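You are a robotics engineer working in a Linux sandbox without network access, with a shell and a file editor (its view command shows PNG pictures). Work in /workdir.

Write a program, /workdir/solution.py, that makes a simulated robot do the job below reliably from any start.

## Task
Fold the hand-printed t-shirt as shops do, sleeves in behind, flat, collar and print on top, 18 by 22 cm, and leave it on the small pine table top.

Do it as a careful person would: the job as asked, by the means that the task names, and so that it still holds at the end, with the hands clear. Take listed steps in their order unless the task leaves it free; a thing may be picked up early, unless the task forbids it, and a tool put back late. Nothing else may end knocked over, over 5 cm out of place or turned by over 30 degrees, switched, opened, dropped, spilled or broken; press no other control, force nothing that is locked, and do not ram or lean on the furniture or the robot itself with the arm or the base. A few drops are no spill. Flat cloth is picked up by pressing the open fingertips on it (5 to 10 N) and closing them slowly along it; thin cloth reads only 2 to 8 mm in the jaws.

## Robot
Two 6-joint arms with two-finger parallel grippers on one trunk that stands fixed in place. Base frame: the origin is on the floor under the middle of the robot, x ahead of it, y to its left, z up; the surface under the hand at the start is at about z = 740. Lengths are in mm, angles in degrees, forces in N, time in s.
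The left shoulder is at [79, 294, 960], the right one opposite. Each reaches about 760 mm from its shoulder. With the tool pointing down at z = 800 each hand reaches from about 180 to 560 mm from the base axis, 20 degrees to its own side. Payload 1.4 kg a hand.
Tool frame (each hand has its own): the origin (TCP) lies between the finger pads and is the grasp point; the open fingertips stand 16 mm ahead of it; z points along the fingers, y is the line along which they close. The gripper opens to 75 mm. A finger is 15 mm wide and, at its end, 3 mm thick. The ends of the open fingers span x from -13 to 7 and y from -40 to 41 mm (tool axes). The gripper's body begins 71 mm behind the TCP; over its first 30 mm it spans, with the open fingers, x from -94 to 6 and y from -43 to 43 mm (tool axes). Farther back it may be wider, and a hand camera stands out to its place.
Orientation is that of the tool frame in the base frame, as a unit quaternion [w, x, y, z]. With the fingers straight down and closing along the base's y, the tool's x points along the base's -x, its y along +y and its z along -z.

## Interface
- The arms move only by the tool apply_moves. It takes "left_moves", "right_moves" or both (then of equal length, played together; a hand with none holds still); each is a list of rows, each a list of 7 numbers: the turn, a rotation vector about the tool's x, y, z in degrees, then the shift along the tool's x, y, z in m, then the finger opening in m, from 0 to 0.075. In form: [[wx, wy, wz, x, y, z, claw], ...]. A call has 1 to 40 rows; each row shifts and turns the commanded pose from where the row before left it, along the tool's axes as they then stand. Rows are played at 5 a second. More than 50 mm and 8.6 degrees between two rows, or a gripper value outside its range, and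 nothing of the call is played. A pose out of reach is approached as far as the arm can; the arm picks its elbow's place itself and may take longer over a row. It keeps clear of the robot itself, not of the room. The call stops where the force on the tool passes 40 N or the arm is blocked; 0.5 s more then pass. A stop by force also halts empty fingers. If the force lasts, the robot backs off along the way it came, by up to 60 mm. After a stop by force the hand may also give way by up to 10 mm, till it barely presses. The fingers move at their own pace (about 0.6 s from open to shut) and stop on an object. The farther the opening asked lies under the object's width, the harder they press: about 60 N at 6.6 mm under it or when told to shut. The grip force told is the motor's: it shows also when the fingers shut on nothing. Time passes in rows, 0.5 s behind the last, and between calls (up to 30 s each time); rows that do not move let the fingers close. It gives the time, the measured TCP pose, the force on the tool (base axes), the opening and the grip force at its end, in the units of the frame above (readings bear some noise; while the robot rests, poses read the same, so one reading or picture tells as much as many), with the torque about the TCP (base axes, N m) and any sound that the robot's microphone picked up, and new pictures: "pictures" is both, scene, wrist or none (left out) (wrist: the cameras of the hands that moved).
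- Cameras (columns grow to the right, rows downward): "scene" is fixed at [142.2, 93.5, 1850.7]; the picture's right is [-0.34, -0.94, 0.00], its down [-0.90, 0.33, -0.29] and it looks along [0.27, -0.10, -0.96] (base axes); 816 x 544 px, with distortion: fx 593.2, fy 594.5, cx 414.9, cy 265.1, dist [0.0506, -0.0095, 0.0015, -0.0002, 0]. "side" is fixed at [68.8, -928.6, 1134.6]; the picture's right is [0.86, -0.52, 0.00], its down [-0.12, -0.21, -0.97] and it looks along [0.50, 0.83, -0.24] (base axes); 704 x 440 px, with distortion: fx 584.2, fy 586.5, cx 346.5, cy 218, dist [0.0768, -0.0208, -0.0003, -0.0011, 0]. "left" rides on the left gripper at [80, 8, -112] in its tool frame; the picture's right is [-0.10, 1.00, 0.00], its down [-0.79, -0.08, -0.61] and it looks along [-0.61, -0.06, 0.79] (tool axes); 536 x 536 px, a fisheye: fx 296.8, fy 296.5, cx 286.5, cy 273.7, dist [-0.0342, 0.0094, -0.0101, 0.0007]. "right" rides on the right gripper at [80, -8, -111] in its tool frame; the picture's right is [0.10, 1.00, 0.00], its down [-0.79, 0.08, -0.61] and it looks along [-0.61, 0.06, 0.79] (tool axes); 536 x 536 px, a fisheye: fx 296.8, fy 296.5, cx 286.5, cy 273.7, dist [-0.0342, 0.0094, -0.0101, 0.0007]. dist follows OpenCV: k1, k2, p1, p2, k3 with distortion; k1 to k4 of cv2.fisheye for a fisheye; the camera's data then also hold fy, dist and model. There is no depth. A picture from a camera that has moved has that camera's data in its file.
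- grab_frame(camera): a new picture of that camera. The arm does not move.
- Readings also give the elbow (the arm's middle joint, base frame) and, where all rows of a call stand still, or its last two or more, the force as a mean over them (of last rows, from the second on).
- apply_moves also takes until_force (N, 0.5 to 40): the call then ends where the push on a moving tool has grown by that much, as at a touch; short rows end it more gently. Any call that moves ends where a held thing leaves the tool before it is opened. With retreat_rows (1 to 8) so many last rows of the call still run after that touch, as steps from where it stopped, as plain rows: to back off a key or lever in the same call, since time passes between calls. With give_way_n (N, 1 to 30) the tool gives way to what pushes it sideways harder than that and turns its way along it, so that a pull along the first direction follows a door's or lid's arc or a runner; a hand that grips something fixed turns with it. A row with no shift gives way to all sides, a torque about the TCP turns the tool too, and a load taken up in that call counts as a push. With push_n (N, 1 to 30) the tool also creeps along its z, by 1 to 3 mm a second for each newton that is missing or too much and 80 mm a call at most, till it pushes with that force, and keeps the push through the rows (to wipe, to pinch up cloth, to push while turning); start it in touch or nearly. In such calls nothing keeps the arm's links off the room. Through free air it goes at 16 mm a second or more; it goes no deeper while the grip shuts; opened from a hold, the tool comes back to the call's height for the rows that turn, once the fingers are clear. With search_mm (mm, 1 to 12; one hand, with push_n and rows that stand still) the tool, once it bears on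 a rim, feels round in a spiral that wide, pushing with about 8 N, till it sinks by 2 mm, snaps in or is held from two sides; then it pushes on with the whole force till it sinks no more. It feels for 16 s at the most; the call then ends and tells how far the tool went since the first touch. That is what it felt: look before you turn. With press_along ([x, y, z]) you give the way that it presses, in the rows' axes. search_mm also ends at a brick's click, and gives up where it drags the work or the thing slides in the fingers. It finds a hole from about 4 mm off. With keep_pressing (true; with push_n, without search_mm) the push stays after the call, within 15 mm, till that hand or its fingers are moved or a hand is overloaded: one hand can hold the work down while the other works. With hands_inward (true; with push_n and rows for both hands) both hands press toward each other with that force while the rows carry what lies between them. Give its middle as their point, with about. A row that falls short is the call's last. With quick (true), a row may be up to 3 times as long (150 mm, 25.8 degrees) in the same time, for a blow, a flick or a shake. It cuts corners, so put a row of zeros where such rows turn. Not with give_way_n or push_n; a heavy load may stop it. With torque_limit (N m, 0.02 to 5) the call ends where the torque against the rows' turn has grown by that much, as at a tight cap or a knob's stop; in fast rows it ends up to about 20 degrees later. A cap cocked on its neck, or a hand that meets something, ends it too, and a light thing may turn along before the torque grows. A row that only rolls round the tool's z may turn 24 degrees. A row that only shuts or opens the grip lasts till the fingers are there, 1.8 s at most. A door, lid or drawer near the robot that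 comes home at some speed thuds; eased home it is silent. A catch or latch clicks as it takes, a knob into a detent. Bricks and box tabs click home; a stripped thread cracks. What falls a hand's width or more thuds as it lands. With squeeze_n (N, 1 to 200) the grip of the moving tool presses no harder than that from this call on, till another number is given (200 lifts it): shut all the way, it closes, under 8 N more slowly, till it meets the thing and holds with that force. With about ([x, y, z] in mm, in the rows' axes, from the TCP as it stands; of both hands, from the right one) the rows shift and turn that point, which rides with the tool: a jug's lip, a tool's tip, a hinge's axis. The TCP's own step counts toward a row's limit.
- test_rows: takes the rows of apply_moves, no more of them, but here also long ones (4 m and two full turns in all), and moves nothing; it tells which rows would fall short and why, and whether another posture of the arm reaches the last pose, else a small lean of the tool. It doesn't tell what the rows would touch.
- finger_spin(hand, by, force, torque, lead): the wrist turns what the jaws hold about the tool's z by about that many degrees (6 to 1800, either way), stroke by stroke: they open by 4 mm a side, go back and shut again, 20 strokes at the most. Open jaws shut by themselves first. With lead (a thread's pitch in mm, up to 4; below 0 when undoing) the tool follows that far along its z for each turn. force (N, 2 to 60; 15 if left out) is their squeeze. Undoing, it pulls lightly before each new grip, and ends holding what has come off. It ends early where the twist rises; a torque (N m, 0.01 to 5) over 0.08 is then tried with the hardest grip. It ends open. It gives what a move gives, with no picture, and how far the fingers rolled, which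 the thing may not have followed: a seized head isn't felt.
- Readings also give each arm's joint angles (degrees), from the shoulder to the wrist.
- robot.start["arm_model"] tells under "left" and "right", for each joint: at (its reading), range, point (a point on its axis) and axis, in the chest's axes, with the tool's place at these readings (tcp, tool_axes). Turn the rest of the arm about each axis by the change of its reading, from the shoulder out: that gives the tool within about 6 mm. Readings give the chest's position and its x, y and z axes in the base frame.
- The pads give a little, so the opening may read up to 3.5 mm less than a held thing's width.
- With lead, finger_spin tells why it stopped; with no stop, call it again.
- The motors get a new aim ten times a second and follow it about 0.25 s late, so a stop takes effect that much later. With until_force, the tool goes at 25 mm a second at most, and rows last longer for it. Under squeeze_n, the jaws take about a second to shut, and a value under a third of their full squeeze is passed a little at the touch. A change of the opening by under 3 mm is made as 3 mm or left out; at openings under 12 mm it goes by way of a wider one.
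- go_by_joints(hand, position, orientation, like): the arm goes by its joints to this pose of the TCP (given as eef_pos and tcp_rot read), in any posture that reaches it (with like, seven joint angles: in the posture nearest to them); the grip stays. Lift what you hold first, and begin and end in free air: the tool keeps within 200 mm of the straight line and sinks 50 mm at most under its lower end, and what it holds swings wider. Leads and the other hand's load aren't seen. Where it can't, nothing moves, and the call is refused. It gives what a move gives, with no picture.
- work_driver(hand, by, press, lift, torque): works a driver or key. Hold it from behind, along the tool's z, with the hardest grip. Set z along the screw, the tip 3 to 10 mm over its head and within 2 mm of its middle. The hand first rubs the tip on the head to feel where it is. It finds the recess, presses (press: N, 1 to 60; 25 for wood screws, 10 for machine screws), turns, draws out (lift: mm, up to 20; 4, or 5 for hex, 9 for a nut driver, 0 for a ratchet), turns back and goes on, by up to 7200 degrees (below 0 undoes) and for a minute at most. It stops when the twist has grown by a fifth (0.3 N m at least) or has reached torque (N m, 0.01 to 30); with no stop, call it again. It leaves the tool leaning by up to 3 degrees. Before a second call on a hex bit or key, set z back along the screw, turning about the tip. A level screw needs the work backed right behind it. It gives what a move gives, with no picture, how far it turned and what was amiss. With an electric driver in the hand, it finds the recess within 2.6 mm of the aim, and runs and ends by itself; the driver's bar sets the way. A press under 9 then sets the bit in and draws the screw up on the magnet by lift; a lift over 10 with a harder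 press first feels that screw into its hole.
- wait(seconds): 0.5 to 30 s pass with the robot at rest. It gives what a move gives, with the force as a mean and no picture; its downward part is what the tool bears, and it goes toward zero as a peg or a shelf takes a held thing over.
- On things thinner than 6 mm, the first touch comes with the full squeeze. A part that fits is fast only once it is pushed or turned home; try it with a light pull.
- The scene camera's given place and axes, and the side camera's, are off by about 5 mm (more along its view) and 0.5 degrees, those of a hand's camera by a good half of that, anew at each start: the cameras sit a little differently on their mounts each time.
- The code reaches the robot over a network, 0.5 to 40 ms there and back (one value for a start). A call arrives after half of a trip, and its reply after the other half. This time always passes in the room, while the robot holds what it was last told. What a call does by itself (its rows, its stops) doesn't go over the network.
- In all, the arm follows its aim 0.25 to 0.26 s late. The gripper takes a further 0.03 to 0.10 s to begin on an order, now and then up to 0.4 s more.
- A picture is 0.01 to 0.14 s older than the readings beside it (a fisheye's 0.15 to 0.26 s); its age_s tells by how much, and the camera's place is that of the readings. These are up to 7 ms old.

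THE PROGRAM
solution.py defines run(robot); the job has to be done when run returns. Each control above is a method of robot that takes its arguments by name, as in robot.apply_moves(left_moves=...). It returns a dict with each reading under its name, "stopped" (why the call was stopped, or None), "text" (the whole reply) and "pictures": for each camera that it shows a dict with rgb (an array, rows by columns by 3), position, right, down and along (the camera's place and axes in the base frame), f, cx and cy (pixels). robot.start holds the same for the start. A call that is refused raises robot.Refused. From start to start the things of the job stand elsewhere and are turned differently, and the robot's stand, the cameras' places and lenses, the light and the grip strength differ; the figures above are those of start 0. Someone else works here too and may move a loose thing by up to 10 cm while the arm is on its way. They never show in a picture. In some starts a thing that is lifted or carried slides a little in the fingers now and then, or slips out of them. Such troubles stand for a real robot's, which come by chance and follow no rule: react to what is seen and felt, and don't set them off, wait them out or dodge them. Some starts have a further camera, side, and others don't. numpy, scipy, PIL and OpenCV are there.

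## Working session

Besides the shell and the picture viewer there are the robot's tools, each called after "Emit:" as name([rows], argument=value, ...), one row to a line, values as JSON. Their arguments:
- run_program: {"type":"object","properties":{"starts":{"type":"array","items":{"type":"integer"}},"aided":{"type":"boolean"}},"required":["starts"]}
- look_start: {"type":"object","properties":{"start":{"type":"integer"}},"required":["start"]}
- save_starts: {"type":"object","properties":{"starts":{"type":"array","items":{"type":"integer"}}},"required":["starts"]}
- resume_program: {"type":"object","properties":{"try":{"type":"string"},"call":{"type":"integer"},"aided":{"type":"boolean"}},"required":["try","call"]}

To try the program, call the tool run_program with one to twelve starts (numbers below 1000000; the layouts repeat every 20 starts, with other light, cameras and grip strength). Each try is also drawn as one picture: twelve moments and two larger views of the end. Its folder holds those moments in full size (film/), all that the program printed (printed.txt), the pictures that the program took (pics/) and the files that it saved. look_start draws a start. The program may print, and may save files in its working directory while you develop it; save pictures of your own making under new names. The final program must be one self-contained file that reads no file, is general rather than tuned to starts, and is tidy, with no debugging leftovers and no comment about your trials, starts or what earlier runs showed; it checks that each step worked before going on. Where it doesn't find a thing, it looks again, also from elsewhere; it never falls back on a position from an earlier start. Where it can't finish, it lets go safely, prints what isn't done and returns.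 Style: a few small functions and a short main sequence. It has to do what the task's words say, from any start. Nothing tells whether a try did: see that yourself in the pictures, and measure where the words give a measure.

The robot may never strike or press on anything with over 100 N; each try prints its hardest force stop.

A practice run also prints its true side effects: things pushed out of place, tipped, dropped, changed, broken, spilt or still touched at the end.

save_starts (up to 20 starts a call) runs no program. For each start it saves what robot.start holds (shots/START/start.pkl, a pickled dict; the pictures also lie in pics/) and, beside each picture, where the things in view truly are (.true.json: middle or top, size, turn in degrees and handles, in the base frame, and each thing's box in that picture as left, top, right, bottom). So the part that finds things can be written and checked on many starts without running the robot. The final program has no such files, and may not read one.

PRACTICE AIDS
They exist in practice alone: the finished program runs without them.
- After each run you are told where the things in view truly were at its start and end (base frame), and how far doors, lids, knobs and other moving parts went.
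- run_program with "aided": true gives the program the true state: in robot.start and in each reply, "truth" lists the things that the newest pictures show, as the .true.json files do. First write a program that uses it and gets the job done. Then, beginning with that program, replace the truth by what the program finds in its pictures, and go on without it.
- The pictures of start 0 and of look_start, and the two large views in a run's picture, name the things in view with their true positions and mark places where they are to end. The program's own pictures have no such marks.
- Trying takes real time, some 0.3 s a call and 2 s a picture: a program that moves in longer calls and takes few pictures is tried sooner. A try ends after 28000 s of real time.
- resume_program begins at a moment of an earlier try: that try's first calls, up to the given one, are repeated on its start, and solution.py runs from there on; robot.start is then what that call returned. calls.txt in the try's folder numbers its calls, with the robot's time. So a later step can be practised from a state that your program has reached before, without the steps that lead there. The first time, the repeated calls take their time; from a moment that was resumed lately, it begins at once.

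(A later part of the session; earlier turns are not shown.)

```bash
cd /workdir; ls; ls dev runs; cat dev/p_head.py; cat dev/p_see.py
```

```text
dev
pics
runs
shots
solution.py
start0
dev:
a.png
b.png
e1.py
e2.py
e3.py
e4.py
geo.py
kin.py
lib0.py
m0.png
m1.png
mont.py
p_head.py
p_see.py
sol.py
t1.py
t2.py
wfit.py
wfit2.py

runs:
002_start0
003_start0
003_start6
004_start0
004_start14
004_start18
004_start5
004_start6
004_start9
005_start1
005_start10
005_start11
005_start12
005_start13
005_start16
005_start19
005_start2
005_start3
005_start7
005_start8
005_start9
"""Shop-fold a t-shirt that lies back up on the table.

Lengths are in mm and angles in degrees. Places on the shirt are (u, v): u runs
from the middle of the hem to the collar, v across it to the left.
"""
from collections import namedtuple

import cv2
import numpy as np
from scipy import ndimage
from scipy.optimize import least_squares
from scipy.spatial.transform import Rotation

WIDTH, LENGTH = 180.0, 220.0    # the size asked for
TABLE_Z = 740.0
HANDS = ("left", "right")
SIDE = {"left": 1, "right": -1}
TIP = np.array([-3.0, 0.0, 16.0])    # middle of the fingertips, tool axes
GRID_ORIGIN, GRID_SHAPE = np.array([50.0, -750.0]), (900, 1300)    # top view, 1 mm a pixel

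Pose = namedtuple("Pose", "tip rot gap")


class Trouble(Exception):
    """A step did not work."""


# ---------------------------------------------------------------- seeing

def project(camera, points):
    """Pixels of base-frame points."""
    axes = np.array([camera["right"], camera["down"], camera["along"]])
    x, y, z = np.moveaxis((points - camera["position"]) @ axes.T, -1, 0)
    k = camera["dist"]
    if camera["model"] == "fisheye":
        r = np.hypot(x, y) + 1e-9
        t = np.arctan2(r, z)
        scale = t * np.polyval([k[3], k[2], k[1], k[0], 1], t * t) / r
        a, b = x * scale, y * scale
    else:
        x, y = x / z, y / z
        r2 = x * x + y * y
        scale = np.polyval([k[4], k[1], k[0], 1], r2)
        a = x * scale + 2 * k[2] * x * y + k[3] * (r2 + 2 * x * x)
        b = y * scale + 2 * k[3] * x * y + k[2] * (r2 + 2 * y * y)
    return np.stack([camera["f"] * a + camera["cx"], camera["fy"] * b + camera["cy"]], -1)


def fisheye_rays(camera, pixels):
    """Base-frame directions of a hand camera's pixels."""
    a = (pixels[:, 0] - camera["cx"]) / camera["f"]
    b = (pixels[:, 1] - camera["cy"]) / camera["fy"]
    k, bent = camera["dist"], np.hypot(a, b) + 1e-9
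    t = bent
    for _ in range(8):
        t = bent / np.polyval([k[3], k[2], k[1], k[0], 1], t * t)
    local = np.stack([np.sin(t) * a / bent, np.sin(t) * b / bent, np.cos(t)], -1)
    return local @ np.array([camera["right"], camera["down"], camera["along"]])


def top_view(camera, z):
    """The picture laid onto the level plane at height z; black where it shows nothing."""
    x, y = np.indices(GRID_SHAPE) + GRID_ORIGIN[:, None, None]
    pixels = project(camera, np.dstack([x, y, np.full(GRID_SHAPE, z)])).astype(np.float32)
    return cv2.remap(np.ascontiguousarray(camera["rgb"]), pixels[..., 0], pixels[..., 1], cv2.INTER_LINEAR)


def paleness(rgb):
    """Blue over red, which is low on wood and high on the cloth, and the red itself."""
    rgb = cv2.GaussianBlur(rgb.astype(np.float32), (0, 0), 1.0)
    return (rgb[..., 2] + 2) / (rgb[..., 0] + 2), rgb[..., 0]


def split_level(values):
    """The paleness that parts wood from cloth."""
    return cv2.threshold(np.clip(values * 200, 0, 255).astype(np.uint8), 0, 255, cv2.THRESH_OTSU)[0] / 200


def disc(radius):
    return cv2.getStructuringElement(cv2.MORPH_ELLIPSE, (2 * radius + 1, 2 * radius + 1))


def grown(mask, radius):
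    """A mask widened by radius, or narrowed where that is below 0."""
    change = cv2.dilate if radius > 0 else cv2.erode
    return change(mask.astype(np.uint8), disc(abs(radius))) > 0


def signed_distance(mask):
    """Distance from a mask's outline, above 0 inside it."""
    inside, outside = (cv2.distanceTransform(m.astype(np.uint8), cv2.DIST_L2, cv2.DIST_MASK_PRECISE)
                       for m in (mask, ~mask))
    return cv2.GaussianBlur(np.where(mask, inside - 0.5, 0.5 - outside), (0, 0), 1.0)


def sample(grid, points):
    """Values of a top-view array at base-frame points."""
    return ndimage.map_coordinates(grid, (points[:, :2] - GRID_ORIGIN).T, order=1, mode="nearest")


class Sight:
    """The shirt as the scene camera shows it: the pale patch that wood surrounds."""

    def __init__(self, camera, z):
        self.camera, self.z = camera, z
        self.rgb = top_view(camera, z)
        pale, red = paleness(self.rgb)
        shown = grown(self.rgb.any(axis=2), -3)
        lit = shown & (red > 0.5 * np.percentile(red[shown], 90))
        level = split_level(pale[lit])
        self.wood = lit & (pale < level)
        labels, count = ndimage.label(grown(grown(lit & (pale >= level), -4), 4))
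        best, self.mask = 0, None
        for label in np.nonzero(np.bincount(labels.ravel())[1:] > 8000)[0] + 1:
            patch = ndimage.binary_fill_holes(labels == label)
            share = self.wood[grown(patch, 12) & ~grown(patch, 6)].mean()
            if share > 0.6 and share ** 4 * patch.sum() > best:
                best, self.mask = share ** 4 * patch.sum(), patch
        if self.mask is None:
            raise Trouble("the shirt is not in view")
        self.points = np.argwhere(self.mask) + GRID_ORIGIN
        self.depth = signed_distance(self.mask)
        self.clear = grown(grown(self.wood | self.mask, 5), -12)
        rim = self.mask & ~grown(self.mask, -1) & self.clear
        self.outline = np.argwhere(rim) + GRID_ORIGIN

    def table(self):
        """The table's near, far and left edges."""
        green = cv2.GaussianBlur(self.rgb[..., 1], (0, 0), 3)
        ring = self.wood & grown(self.mask, 30)
        top = grown(self.mask, 8) | (self.wood & (green > 0.75 * np.median(green[ring])))
        labels, _ = ndimage.label(grown(grown(top, -6), 6))
        top = labels == np.bincount(labels[self.mask]).argmax()
        columns, rows = top[:, self.mask.any(axis=0)], top[self.mask.any(axis=1)]
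        near = np.median(columns.argmax(axis=0)) + GRID_ORIGIN[0]
        far = np.percentile(GRID_SHAPE[0] - columns[::-1].argmax(axis=0), 75) + GRID_ORIGIN[0]
        left = np.percentile(GRID_SHAPE[1] - rows[:, ::-1].argmax(axis=1), 75) + GRID_ORIGIN[1]
        return near, far, left


def unit(angle):
    return np.array([np.cos(np.radians(angle)), np.sin(np.radians(angle))])


def wrapped(angle):
    return (angle + 180) % 360 - 180


class Frame:
    """Where the shirt lies: the middle of its hem and the heading from there to the collar."""

    def __init__(self, origin, heading):
        self.origin, self.heading = np.array(origin, float), heading
        self.axes = np.array([unit(heading), unit(heading + 90)])

    def world(self, uv):
        return self.origin + np.asarray(uv) @ self.axes

    def local(self, xy):
        return (np.asarray(xy) - self.origin) @ self.axes.T

    @classmethod
    def placing(cls, uv, xy, heading):
        """The frame with this heading that puts the shirt's point uv at xy."""
        return cls(np.asarray(xy) - cls((0, 0), heading).world(uv), heading)


def open_shirt_frame(sight):
    """The frame of a shirt that lies open: its line of symmetry, towards the wider end."""
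    middle = sight.points.mean(axis=0)

    def mirror_misses(x):
        frame = Frame(middle + x[1] * unit(x[0] + 90), x[0])
        return sample(sight.depth, frame.world(frame.local(sight.outline[::4]) * [1, -1]))

    heading = min(np.arange(0, 180, 3.0), key=lambda a: np.abs(mirror_misses([a, 0])).mean())
    heading, aside = least_squares(mirror_misses, [heading, 0], loss="soft_l1").x
    middle += aside * unit(heading + 90)
    u, v = Frame(middle, heading).local(sight.points).T
    if u[np.abs(v).argmax()] < 0:
        heading, u = heading + 180, -u
    return Frame(middle + np.percentile(u, 0.2) * unit(heading), wrapped(heading))


class Shirt:
    """The measures of the open shirt, taken once, and its frame as last seen."""

    def __init__(self, sight):
        self.frame = open_shirt_frame(sight)
        points = self.frame.local(sight.points)
        u, v = points[:, 0], np.abs(points[:, 1])
        self.length = u.max()
        self.half = np.percentile(v[u < 0.4 * self.length], 99.5)
        self.cuff = np.array([u[v > v.max() - 3].mean(), v.max()])
        self.area = len(points)
        self.pattern = Frame((200, -100), 0)
        flat = np.zeros(GRID_SHAPE, np.uint8)
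        for side in (1, -1):
            flat[tuple(np.round(self.pattern.world(points * [1, side]) - GRID_ORIGIN).astype(int).T)] = 1
        self.depth = signed_distance(grown(grown(flat, 2), -2))

    def inside(self, uv):
        """How far points lie inside the open shirt's outline."""
        return sample(self.depth, self.pattern.world(uv))


def cloth_edges(camera):
    """Pixels where cloth meets wood in a hand's picture, and their steps towards the cloth."""
    pale, red = paleness(camera["rgb"])
    lit = grown(red > 0.4 * np.percentile(red, 90), -3)
    cloth = pale > split_level(pale[lit])
    slope = np.dstack(np.gradient(cv2.GaussianBlur(pale, (0, 0), 1.2))[::-1])
    steep = np.linalg.norm(slope, axis=2)
    edge = cloth & ~grown(cloth, -1) & lit & (steep > 0.03)
    inward = slope[edge] / steep[edge][:, None]
    return (np.argwhere(edge)[:, ::-1] - 0.5 * inward)[::2], inward[::2]


def match_outline(camera, pivot, sight, guess, leeway):
    """Shift and turn (about pivot) a hand's camera until the cloth's edges lie on the sight's outline.

    Gives these six numbers and how many edge pixels agree with them.
    """
    pixels, inward = cloth_edges(camera)
    rays, inner = fisheye_rays(camera, pixels), fisheye_rays(camera, pixels + inward)

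    def hits(x, directions):
        turn = Rotation.from_rotvec(x[3:], degrees=True)
        eye, directions = pivot + x[:3] + turn.apply(camera["position"] - pivot), turn.apply(directions)
        return eye + directions * ((sight.z - eye[2]) / np.minimum(directions[:, 2:], -0.02))

    x = np.array(guess, float)
    for gate in (30, 15, 8, 4, 4):
        on, within = hits(x, rays), hits(x, inner)
        pixel = np.maximum(np.linalg.norm(within - on, axis=1), 0.6)
        miss = sample(sight.depth, on) / pixel
        use = (sample(sight.depth, within) / pixel - miss > 0.4) & (np.abs(miss) < gate) & (pixel < 4)
        use &= sample(sight.clear.astype(np.float32), on) > 0.5
        if use.sum() < 30:
            return np.array(guess, float), 0

        def misses(y):
            edge = sample(sight.depth, hits(y, rays[use])) / pixel[use]
            return np.r_[0.25 * edge / (1 + (4 * edge / gate) ** 2) ** 0.25, (y - guess) / leeway]

        x = least_squares(misses, x, max_nfev=20).x
    return x, int(use.sum())


def fingertip_offset(camera, tcp, rot, gap):
    """How far from their nominal place (tool axes) the hand's camera shows the fingertips."""
    red, found = cv2.GaussianBlur(camera["rgb"][..., 0].astype(np.float32), (0, 0), 0.7), []
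    for side in (1, -1):
        nominal = np.array([5.0, side * (gap / 2 + 2), TIP[2]])
        column, row = np.round(project(camera, tcp + rot.apply(nominal))).astype(int) - 28
        window = red[row:row + 56, column:column + 56]
        low, high = np.percentile(window, 3), np.percentile(window[:10], 20)
        dark = np.argwhere(window < low + 0.35 * (high - low))
        if high < 2 * low or dark[:, 0].min() == 0:
            return np.zeros(3)
        end = dark[dark[:, 0] < dark[:, 0].min() + 3]
        pixel = np.array([[column + end[:, 1].mean(), row + end[:, 0].min()]])
        ray, eye = rot.inv().apply(fisheye_rays(camera, pixel)[0]), rot.inv().apply(camera["position"] - tcp)
        found.append(eye + ray * (TIP[2] - eye[2]) / ray[2] - nominal)
    return np.mean(found, axis=0) if np.linalg.norm(found[0] - found[1]) < 4 else np.zeros(3)
```

```bash
cd /workdir; cat dev/lib0.py; cat dev/e1.py; cat dev/e2.py; cat dev/e3.py; cat dev/e4.py; cat dev/wfit.py; cat dev/geo.py; cat dev/mont.py; nproc; free -g
```

```text
import time, pickle
import numpy as np, cv2
from scipy.spatial.transform import Rotation as Rot, Slerp
np.set_printoptions(precision=1, suppress=True, linewidth=200)
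HANDS=('left','right')
BASE={'left':np.array([60.,300.]),'right':np.array([60.,-300.])}
def tool(yaw,tilt=0,az=None):
    az=yaw if az is None else az
    a=np.radians(az)
    return Rot.from_rotvec(np.radians(tilt)*np.array([np.sin(a),-np.cos(a),0]))*Rot.from_euler('z',yaw,degrees=True)*Rot.from_matrix(np.diag([-1,1,-1.]))
def qrot(q): return Rot.from_quat([q[1],q[2],q[3],q[0]])
class Rig:
    def __init__(s,robot):
        s.robot=robot; s.r=robot.start; s.t0=time.time(); s.n=0
        s.cmd={h:s.pose(h) for h in HANDS}; s.gap={h:float(s.r[h+'_finger_gap']) for h in HANDS}
    def pose(s,h): return np.array(s.r[h+'_eef_pos'],float),qrot(s.r[h+'_tcp_rot'])
    def log(s,tag,hands=HANDS):
        r=s.r
        print('[%s] t=%.1f real=%.0f stop=%s'%(tag,r['time'],time.time()-s.t0,r['stopped']))
        for h in hands:
            p,R=s.pose(h)
            print('   ',h,'pos',p,'err',p-s.cmd[h][0],'rerr',np.degrees((R*s.cmd[h][1].inv()).as_rotvec()),'F',r[h+'_wrist_force'],'M',r[h+'_moment'],'gap',r[h+'_finger_gap'],'grip',r[h+'_grip_force'],'q',r[h+'_joint angles'])
    def play(s,paths,tag='',**kw):
        n=max(len(p) for p in paths.values()); args={}
        for h,path in paths.items():
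            path=list(path)+[path[-1]]*(n-len(path)); rows=[]; p0,R0=s.cmd[h]
            for p,R,g in path:
                rows.append([float(x) for x in (*np.degrees((R0.inv()*R).as_rotvec()),*(R0.inv().apply(p-p0)/1000),g/1000)]); p0,R0=np.array(p,float),R
            args[h+'_moves']=rows; s.cmd[h]=(p0,R0); s.gap[h]=g
        s.r=s.robot.apply_moves(**args,**kw); s.n+=1
        s.log('%d %s'%(s.n,tag),list(paths))
        return s.r
    def move(s,goals,step=40,turn=8,tag='',**kw):
        n=1
        for h,(p,R,g) in goals.items():
            p0,R0=s.cmd[h]; R=R0 if R is None else R
            n=max(n,int(np.ceil(np.linalg.norm(p-p0)/step)),int(np.ceil(np.degrees((R0.inv()*R).magnitude())/turn)))
        paths={}
        for h,(p,R,g) in goals.items():
            p0,R0=s.cmd[h]; R=R0 if R is None else R; w=(R0.inv()*R).as_rotvec(); g=s.gap[h] if g is None else g
            paths[h]=[(p0+(np.array(p,float)-p0)*k/n,R0*Rot.from_rotvec(w*k/n),g) for k in range(1,n+1)]
        return s.play(paths,tag=tag,**kw)
def shirt_truth(r):
    S=[x for x in r['truth'] if 'shirt' in x['name']][0]
    c=np.array(S['own_corners'])[:,:2]; n=np.array(S['neck'][:2]); h=(c[0]+c[1])/2; d=(n-h)/np.linalg.norm(n-h)
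    return h,d,np.array([-d[1],d[0]])
V=lambda *a: np.array(a,float)
def stretch(h,p,R):
    W=p-R.apply([44,0,166.4]); rad=W[:2]-BASE[h]; r=np.linalg.norm(rad); z=R.apply([0,0,1])
    d=np.array([z[:2]@rad/r,z[2]]); d/=np.linalg.norm(d)
    return np.linalg.norm(np.array([r-20,W[2]-960])-74*d)
def lean(h,p,yaw,radial=True,lim=485):
    rad=p[:2]-BASE[h]; az=np.degrees(np.arctan2(rad[1],rad[0])) if radial else yaw
    for t in np.arange(0,36,1.):
        R=tool(yaw,t,az)
        if stretch(h,p,R)<lim: break
    return R
def resync(g,hands):
    for h in hands: g.cmd[h]=g.pose(h)
def down(g,hands): return g.cmd[hands[0]][1].inv().apply([0,0,-1]).tolist()
def park(g,**kw):
    g.move({h:(np.r_[g.cmd[h][0][:2],max(900,g.cmd[h][0][2])],None,None) for h in HANDS},tag='up')
    g.move({'left':(V(200,520,1000),tool(50),None),'right':(V(200,-520,1000),tool(-50),None)},tag='park',**kw)
def run(robot):
    g=Rig(robot)
    print(robot.start['truth'])
    h,d,e=shirt_truth(robot.start)
    at=lambda u,v,z: np.r_[h+u*d+v*e,z]
    g.move({'left':(V(200,520,1000),tool(50),75),'right':(V(200,-520,1000),tool(-50),75)},tag='park',pictures='scene')
    print(g.r['text'])
    for i in range(2):
        g.play({k:[(*g.cmd[k],75)] for k in HANDS},tag='still')
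    yaw=np.degrees(np.arctan2(d[1],d[0]))
    g.move({'right':(at(25,-135,900),tool(yaw),50)},tag='over')
    g.move({'right':(at(25,-135,790),tool(yaw),50)},tag='over',pictures='both')
    g.move({'right':(at(25,-135,735),None,None)},step=5,tag='touch',until_force=6)
    print(g.r['text'])
    g.cmd['right']=g.pose('right')
    p,R=g.cmd['right']
    g.play({'right':[(p,R,50)]*5},tag='press',push_n=7,pictures='wrist')
    print(g.r['text'])
    g.play({'right':[(p,R,x) for x in np.linspace(45,0,10)]+[(p,R,0)]*2},tag='close',push_n=7,pictures='both')
    print(g.r['text'])
    robot.grab_frame(camera='side')
    g.cmd['right']=g.pose('right')
    g.move({'right':(at(25,-100,830),None,None)},step=10,tag='lift',pictures='both')
    print(g.r['text'])
    robot.grab_frame(camera='side')
    g.move({'right':(at(25,-35,775),None,None)},step=10,tag='down',pictures='both')
    robot.grab_frame(camera='side')
    g.move({'right':(at(25,-35,775),None,40)},step=10,tag='open')
    g.move({'right':(at(25,-35,900),None,40)},step=20,tag='up',pictures='both')
    robot.grab_frame(camera='side')
    print(g.r['truth'])
def rot2(a): a=np.radians(a); return np.array([[np.cos(a),-np.sin(a)],[np.sin(a),np.cos(a)]])
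def exp_turn(robot,g):
    h,d,e=shirt_truth(robot.start); yaw=np.degrees(np.arctan2(d[1],d[0])); c0=h+230*d
    pts={'left':V(80-230,130),'right':V(330-230,-140)}; y0={'left':20,'right':50}
    def pose(k,s,z):
        c=c0+(V(480,-30)-c0)*s; a=yaw+(-90-yaw)*s
        p=np.r_[c+rot2(a)@pts[k],z]; return p,lean(k,p,y0[k]+a-yaw),0
    g.move({k:pose(k,0,850) for k in HANDS},tag='over')
    g.move({k:pose(k,0,768) for k in HANDS},tag='low',step=20)
    g.play({k:[pose(k,0,768)]*8 for k in HANDS},tag='press',push_n=4,pictures='scene')
    print(g.r['text'])
    for a in (0,.5):
        g.play({k:[pose(k,s,768) for s in np.linspace(a,a+.5,13)[1:]] for k in HANDS},tag='turn',push_n=4,pictures='scene')
        print(g.r['text'])
        robot.grab_frame(camera='side')
    resync(g,HANDS)
    park(g,pictures='scene'); robot.grab_frame(camera='side')
def pinch(g,k,p,R,op,F=6):
    g.move({k:(np.r_[p[:2],850],R,op)},tag='over')
    g.move({k:(np.r_[p[:2],770],R,op)},tag='low',step=20)
    g.play({k:[(*g.cmd[k],op)]*6},tag='press',push_n=F,pictures='wrist')
    g.play({k:[(*g.cmd[k],x) for x in np.linspace(op,0,6)[1:]]},tag='close',push_n=F)
    print(g.r['text'].split('\n')[-1])
    resync(g,[k])
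    g.play({k:[(*g.cmd[k],0)]},tag='shut',pictures='wrist')
def exp_pinch(robot,g):
    h,d,e=shirt_truth(robot.start); yaw=np.degrees(np.arctan2(d[1],d[0]))
    at=lambda u,v,z: np.r_[h+u*d+v*e,z]
    for k,sg,yw,v0,op in (('right',-1,yaw,160,30),('left',1,yaw-90,158,30)):
        pinch(g,k,at(25,sg*v0,0),tool(yw),op)
        arc=lambda a:(at(25,sg*(70+90*np.cos(a)),762+80*np.sin(a)+8*a/3),g.cmd[k][1],0)
        g.play({k:[arc(a) for a in np.linspace(0,np.pi/2,6)[1:]]},tag='lift',pictures='wrist'); robot.grab_frame(camera='side')
        g.play({k:[arc(a) for a in np.linspace(np.pi/2,np.pi,6)[1:]]},tag='lay',pictures='wrist'); robot.grab_frame(camera='side')
        g.move({k:(at(25,-sg*25,772),None,25)},tag='open')
        g.move({k:(at(25,-sg*40,860),None,25)},tag='away',pictures='wrist'); robot.grab_frame(camera='side')
        park(g,pictures='scene')
def run(robot):
    g=Rig(robot)
    h,d,e=shirt_truth(robot.start)
    park(g)
    if h[1]>0: exp_turn(robot,g)
    else: exp_pinch(robot,g)
def run(robot):
    g=Rig(robot)
    h,d,e=shirt_truth(robot.start)
    park(g,pictures='scene')
    out=[]
    P=[(330,200,900,0,0,0),(330,200,785,0,0,0),(330,200,785,-90,0,0),(330,220,785,-90,20,-90),(450,200,785,-90,0,0),(560,200,785,-90,15,-90),(560,200,785,-90,25,0),
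       (590,130,785,0,30,0),(450,130,785,0,0,0),(300,130,785,-90,28,-90),(300,130,785,-45,0,0),(300,130,785,-90,-20,0),(400,200,900,-45,0,0)]
    for x,y,z,yaw,t,az in P:
        g.move({'left':(V(x,y,z),tool(yaw,t,az),35),'right':(V(x,-y,z),tool(-yaw,t,-az),35)})
        g.play({k:[(*g.cmd[k],35)] for k in HANDS},pictures='wrist')
        out.append({k:v for k,v in g.r.items() if k!='text'}|{'cmd':{k:(g.cmd[k][0],g.cmd[k][1].as_matrix()) for k in HANDS}})
    pickle.dump((robot.start,out),open('cal.pkl','wb'))
    park(g)
def run(robot):
    for h,s in (('left',1),('right',-1)):
        q=tool(50*s).as_quat()
        r=robot.go_by_joints(hand=h,position=[200,520*s,1000],orientation=[q[3],*q[:3]])
    robot.grab_frame(camera='scene')
    print(r['time'],r['left_eef_pos'],r['right_eef_pos'])
import sys; sys.path.insert(0,'/workdir/dev')
from geo import *
from scipy.spatial.transform import Rotation as Rot
from scipy.optimize import least_squares
from scipy import ndimage as ndi
np.set_printoptions(precision=1,suppress=True,linewidth=200)
def rays(cam,px):
    K=np.array([[cam['f'],0,cam['cx']],[0,cam['fy'],cam['cy']],[0,0,1]])
    a=(px[:,0]-cam['cx'])/cam['f']; b=(px[:,1]-cam['cy'])/cam['fy']; td=np.hypot(a,b)+1e-9; t=td.copy(); k=cam['dist']
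    for _ in range(10): t=td/(1+k[0]*t**2+k[1]*t**4+k[2]*t**6+k[3]*t**8)
    return np.stack([np.sin(t)*a/td,np.sin(t)*b/td,np.cos(t)],-1)@np.array([cam['right'],cam['down'],cam['along']])
def edges(cam):
    rgb=cv2.GaussianBlur(cam['rgb'].astype(np.float32),(0,0),1.0)
    f=(rgb[...,2]+2)/(rgb[...,0]+2); bright=rgb[...,0]>0.4*np.percentile(rgb[...,0],90)
    ok=cv2.erode(bright.astype(np.uint8),np.ones((7,7),np.uint8))>0
    th,_=cv2.threshold(np.clip(f[ok]*200,0,255).astype(np.uint8),0,255,cv2.THRESH_OTSU); th/=200
    pale=(f>th).astype(np.uint8)
    gy,gx=np.gradient(cv2.GaussianBlur(f,(0,0),1.2)); g=np.hypot(gx,gy)
    e=(pale>0)&(cv2.erode(pale,np.ones((3,3),np.uint8))==0)&ok&(g>0.035)
    y,x=np.nonzero(e); n=np.stack([gx[e],gy[e]],-1)/g[e][:,None]
    return np.stack([x,y],-1)-0.5*n,n
def fit(cam,tcp,outline,z=743,show=None):
    px,n=edges(cam); px,n=px[::3],n[::3]
    M=np.zeros((1200,1400),np.uint8); cv2.fillPoly(M,[np.round((outline[:,::-1]+[700,0])*16).astype(np.int32)],1,shift=4)
    D=(ndi.distance_transform_edt(M)-.5)*M-(ndi.distance_transform_edt(1-M)-.5)*(1-M); D=ndi.gaussian_filter(D,1)
    r0=rays(cam,px); r1=rays(cam,px+n); c0=cam['position']
    def dist(x,r):
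        R=Rot.from_rotvec(np.radians(x[3:])); c=tcp+x[:3]+R.apply(c0-tcp); r=R.apply(r)
        P=c+r*((z-c[2])/np.minimum(r[:,2],-0.02))[:,None]
        return ndi.map_coordinates(D,[P[:,0],P[:,1]+700],order=1,mode='nearest'),P
    x=np.zeros(6)
    for lim in (40,25,12,6,3,3):
        d0,P=dist(x,r0); d1,P1=dist(x,r1); step=np.linalg.norm(P1-P,axis=1); w=1/np.maximum(step,0.3)
        use=((d1-d0)*w>0.5)&(np.abs(d0*w)<lim)&(step<8)
        s=least_squares(lambda x:np.r_[dist(x,r0[use])[0]*w[use]*0.5,x[:3]/10,x[3:]/4],x,loss='soft_l1',f_scale=lim/8,diff_step=None,x_scale=[3,3,3,1,1,1]); x=s.x
    sd=np.sqrt(np.diag(np.linalg.inv(s.jac.T@s.jac)))
    if show is not None:
        im=cam['rgb'][...,::-1].copy()
        for p,u in zip(px,use): cv2.circle(im,tuple(np.round(p).astype(int)),1,(0,255,0) if u else (0,0,255),-1)
        show.append(im)
    return x,use.sum(),np.std(d0[use]*w[use]),sd
if __name__=='__main__':
    from mont import mont
    show=[]
    for i in (0,6,14):
        st,out=pickle.load(open(f'/workdir/runs/004_start{i}/cal.pkl','rb'))
        T,S=truth(i); h,d,e=frame(S); ol=h+OUT[:,:1]*d+OUT[:,1:]*e
        for k in ('left','right'):
            print(i,k)
            for r in [st]+out:
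                tcp=np.array(r[k+'_eef_pos'])
                x,n,rms,sd=fit(r['pictures'][k],tcp,ol,show=show if i==0 and k=='left' else None)
                print('  ',tcp.round(),x,n,'%.2f'%rms,sd)
    mont(show,'/workdir/dev/a.png',5,380)
import numpy as np, cv2, json, pickle
def project(cam, P):
    P=np.asarray(P,float); d=P-np.asarray(cam['position'])
    x=d@np.asarray(cam['right']); y=d@np.asarray(cam['down']); z=d@np.asarray(cam['along'])
    k=cam['dist']
    if cam['model']=='fisheye':
        r=np.hypot(x,y)+1e-9; t=np.arctan2(r,z); td=t*(1+k[0]*t**2+k[1]*t**4+k[2]*t**6+k[3]*t**8)
        a,b=x/r*td,y/r*td
    else:
        x,y=x/z,y/z; r2=x*x+y*y; g=1+k[0]*r2+k[1]*r2**2+k[4]*r2**3
        a=x*g+2*k[2]*x*y+k[3]*(r2+2*x*x); b=y*g+k[2]*(r2+2*y*y)+2*k[3]*x*y
    return np.stack([cam['f']*a+cam['cx'],cam['fy']*b+cam['cy']],-1)
def truth(i):
    t=json.load(open(f'/workdir/shots/{i}/pics/000_scene.true.json'))
    T=[x for x in t['things'] if 'pine' in x['name']][0]
    S=[x for x in t['things'] if 'shirt' in x['name']][0]
    return T,S
def start(i): return pickle.load(open(f'/workdir/shots/{i}/start.pkl','rb'))
HALF=[(0,166.5),(265,166.5),(248,204),(338,261),(348,253),(410,142),(440,68),(451,54),(440,32)]
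OUT=np.array(HALF+[(436,0)]+[(u,-v) for u,v in HALF[::-1]],float)
def frame(S):
    c=np.array(S['own_corners'])[:,:2]; n=np.array(S['neck'][:2]); h=(c[0]+c[1])/2; d=(n-h)/np.linalg.norm(n-h); return h,d,np.array([-d[1],d[0]])
def load(f):
    cam=json.load(open(f+'.json')); cam={k:(np.array(v) if isinstance(v,list) else v) for k,v in cam.items()}
    cam['rgb']=cv2.imread(f+'.png')[...,::-1].copy(); return cam
import sys,cv2,numpy as np,glob
def mont(files,out,cols=3,w=600,crop=None):
    ims=[]
    for f in files:
        im=cv2.imread(f) if isinstance(f,str) else f
        if crop: im=im[crop[1]:crop[3],crop[0]:crop[2]]
        im=cv2.resize(im,(w,int(im.shape[0]*w/im.shape[1])),interpolation=cv2.INTER_CUBIC if w>im.shape[1] else cv2.INTER_AREA)
        if isinstance(f,str): cv2.putText(im,f.split('/')[-1][:-4],(5,20),0,0.6,(255,0,0),2)
        ims.append(im)
    rows=[]
    for i in range(0,len(ims),cols):
        r=ims[i:i+cols]; H=max(x.shape[0] for x in r)
        r=[np.pad(x,((0,H-x.shape[0]),(0,0),(0,0))) for x in r]+[np.zeros((H,w,3),np.uint8)]*(cols-len(r))
        rows.append(np.hstack(r))
    cv2.imwrite(out,np.vstack(rows))
if __name__=='__main__':
    run=glob.glob('/workdir/runs/'+sys.argv[1]+'*')[0]; cols=int(sys.argv[2]); w=int(sys.argv[3]); fs=[]; crop=None
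    for p in sys.argv[4:]:
        if p.startswith('crop='): crop=[int(x) for x in p[5:].split(',')]
        else: fs+=sorted(glob.glob(run+'/pics/'+p+'.png'))
    mont(fs,'/workdir/dev/a.png',cols,w,crop)
2
               total        used        free      shared  buff/cache   available
Mem:               3           0           3           0           0           3
Swap:              0           0           0
```

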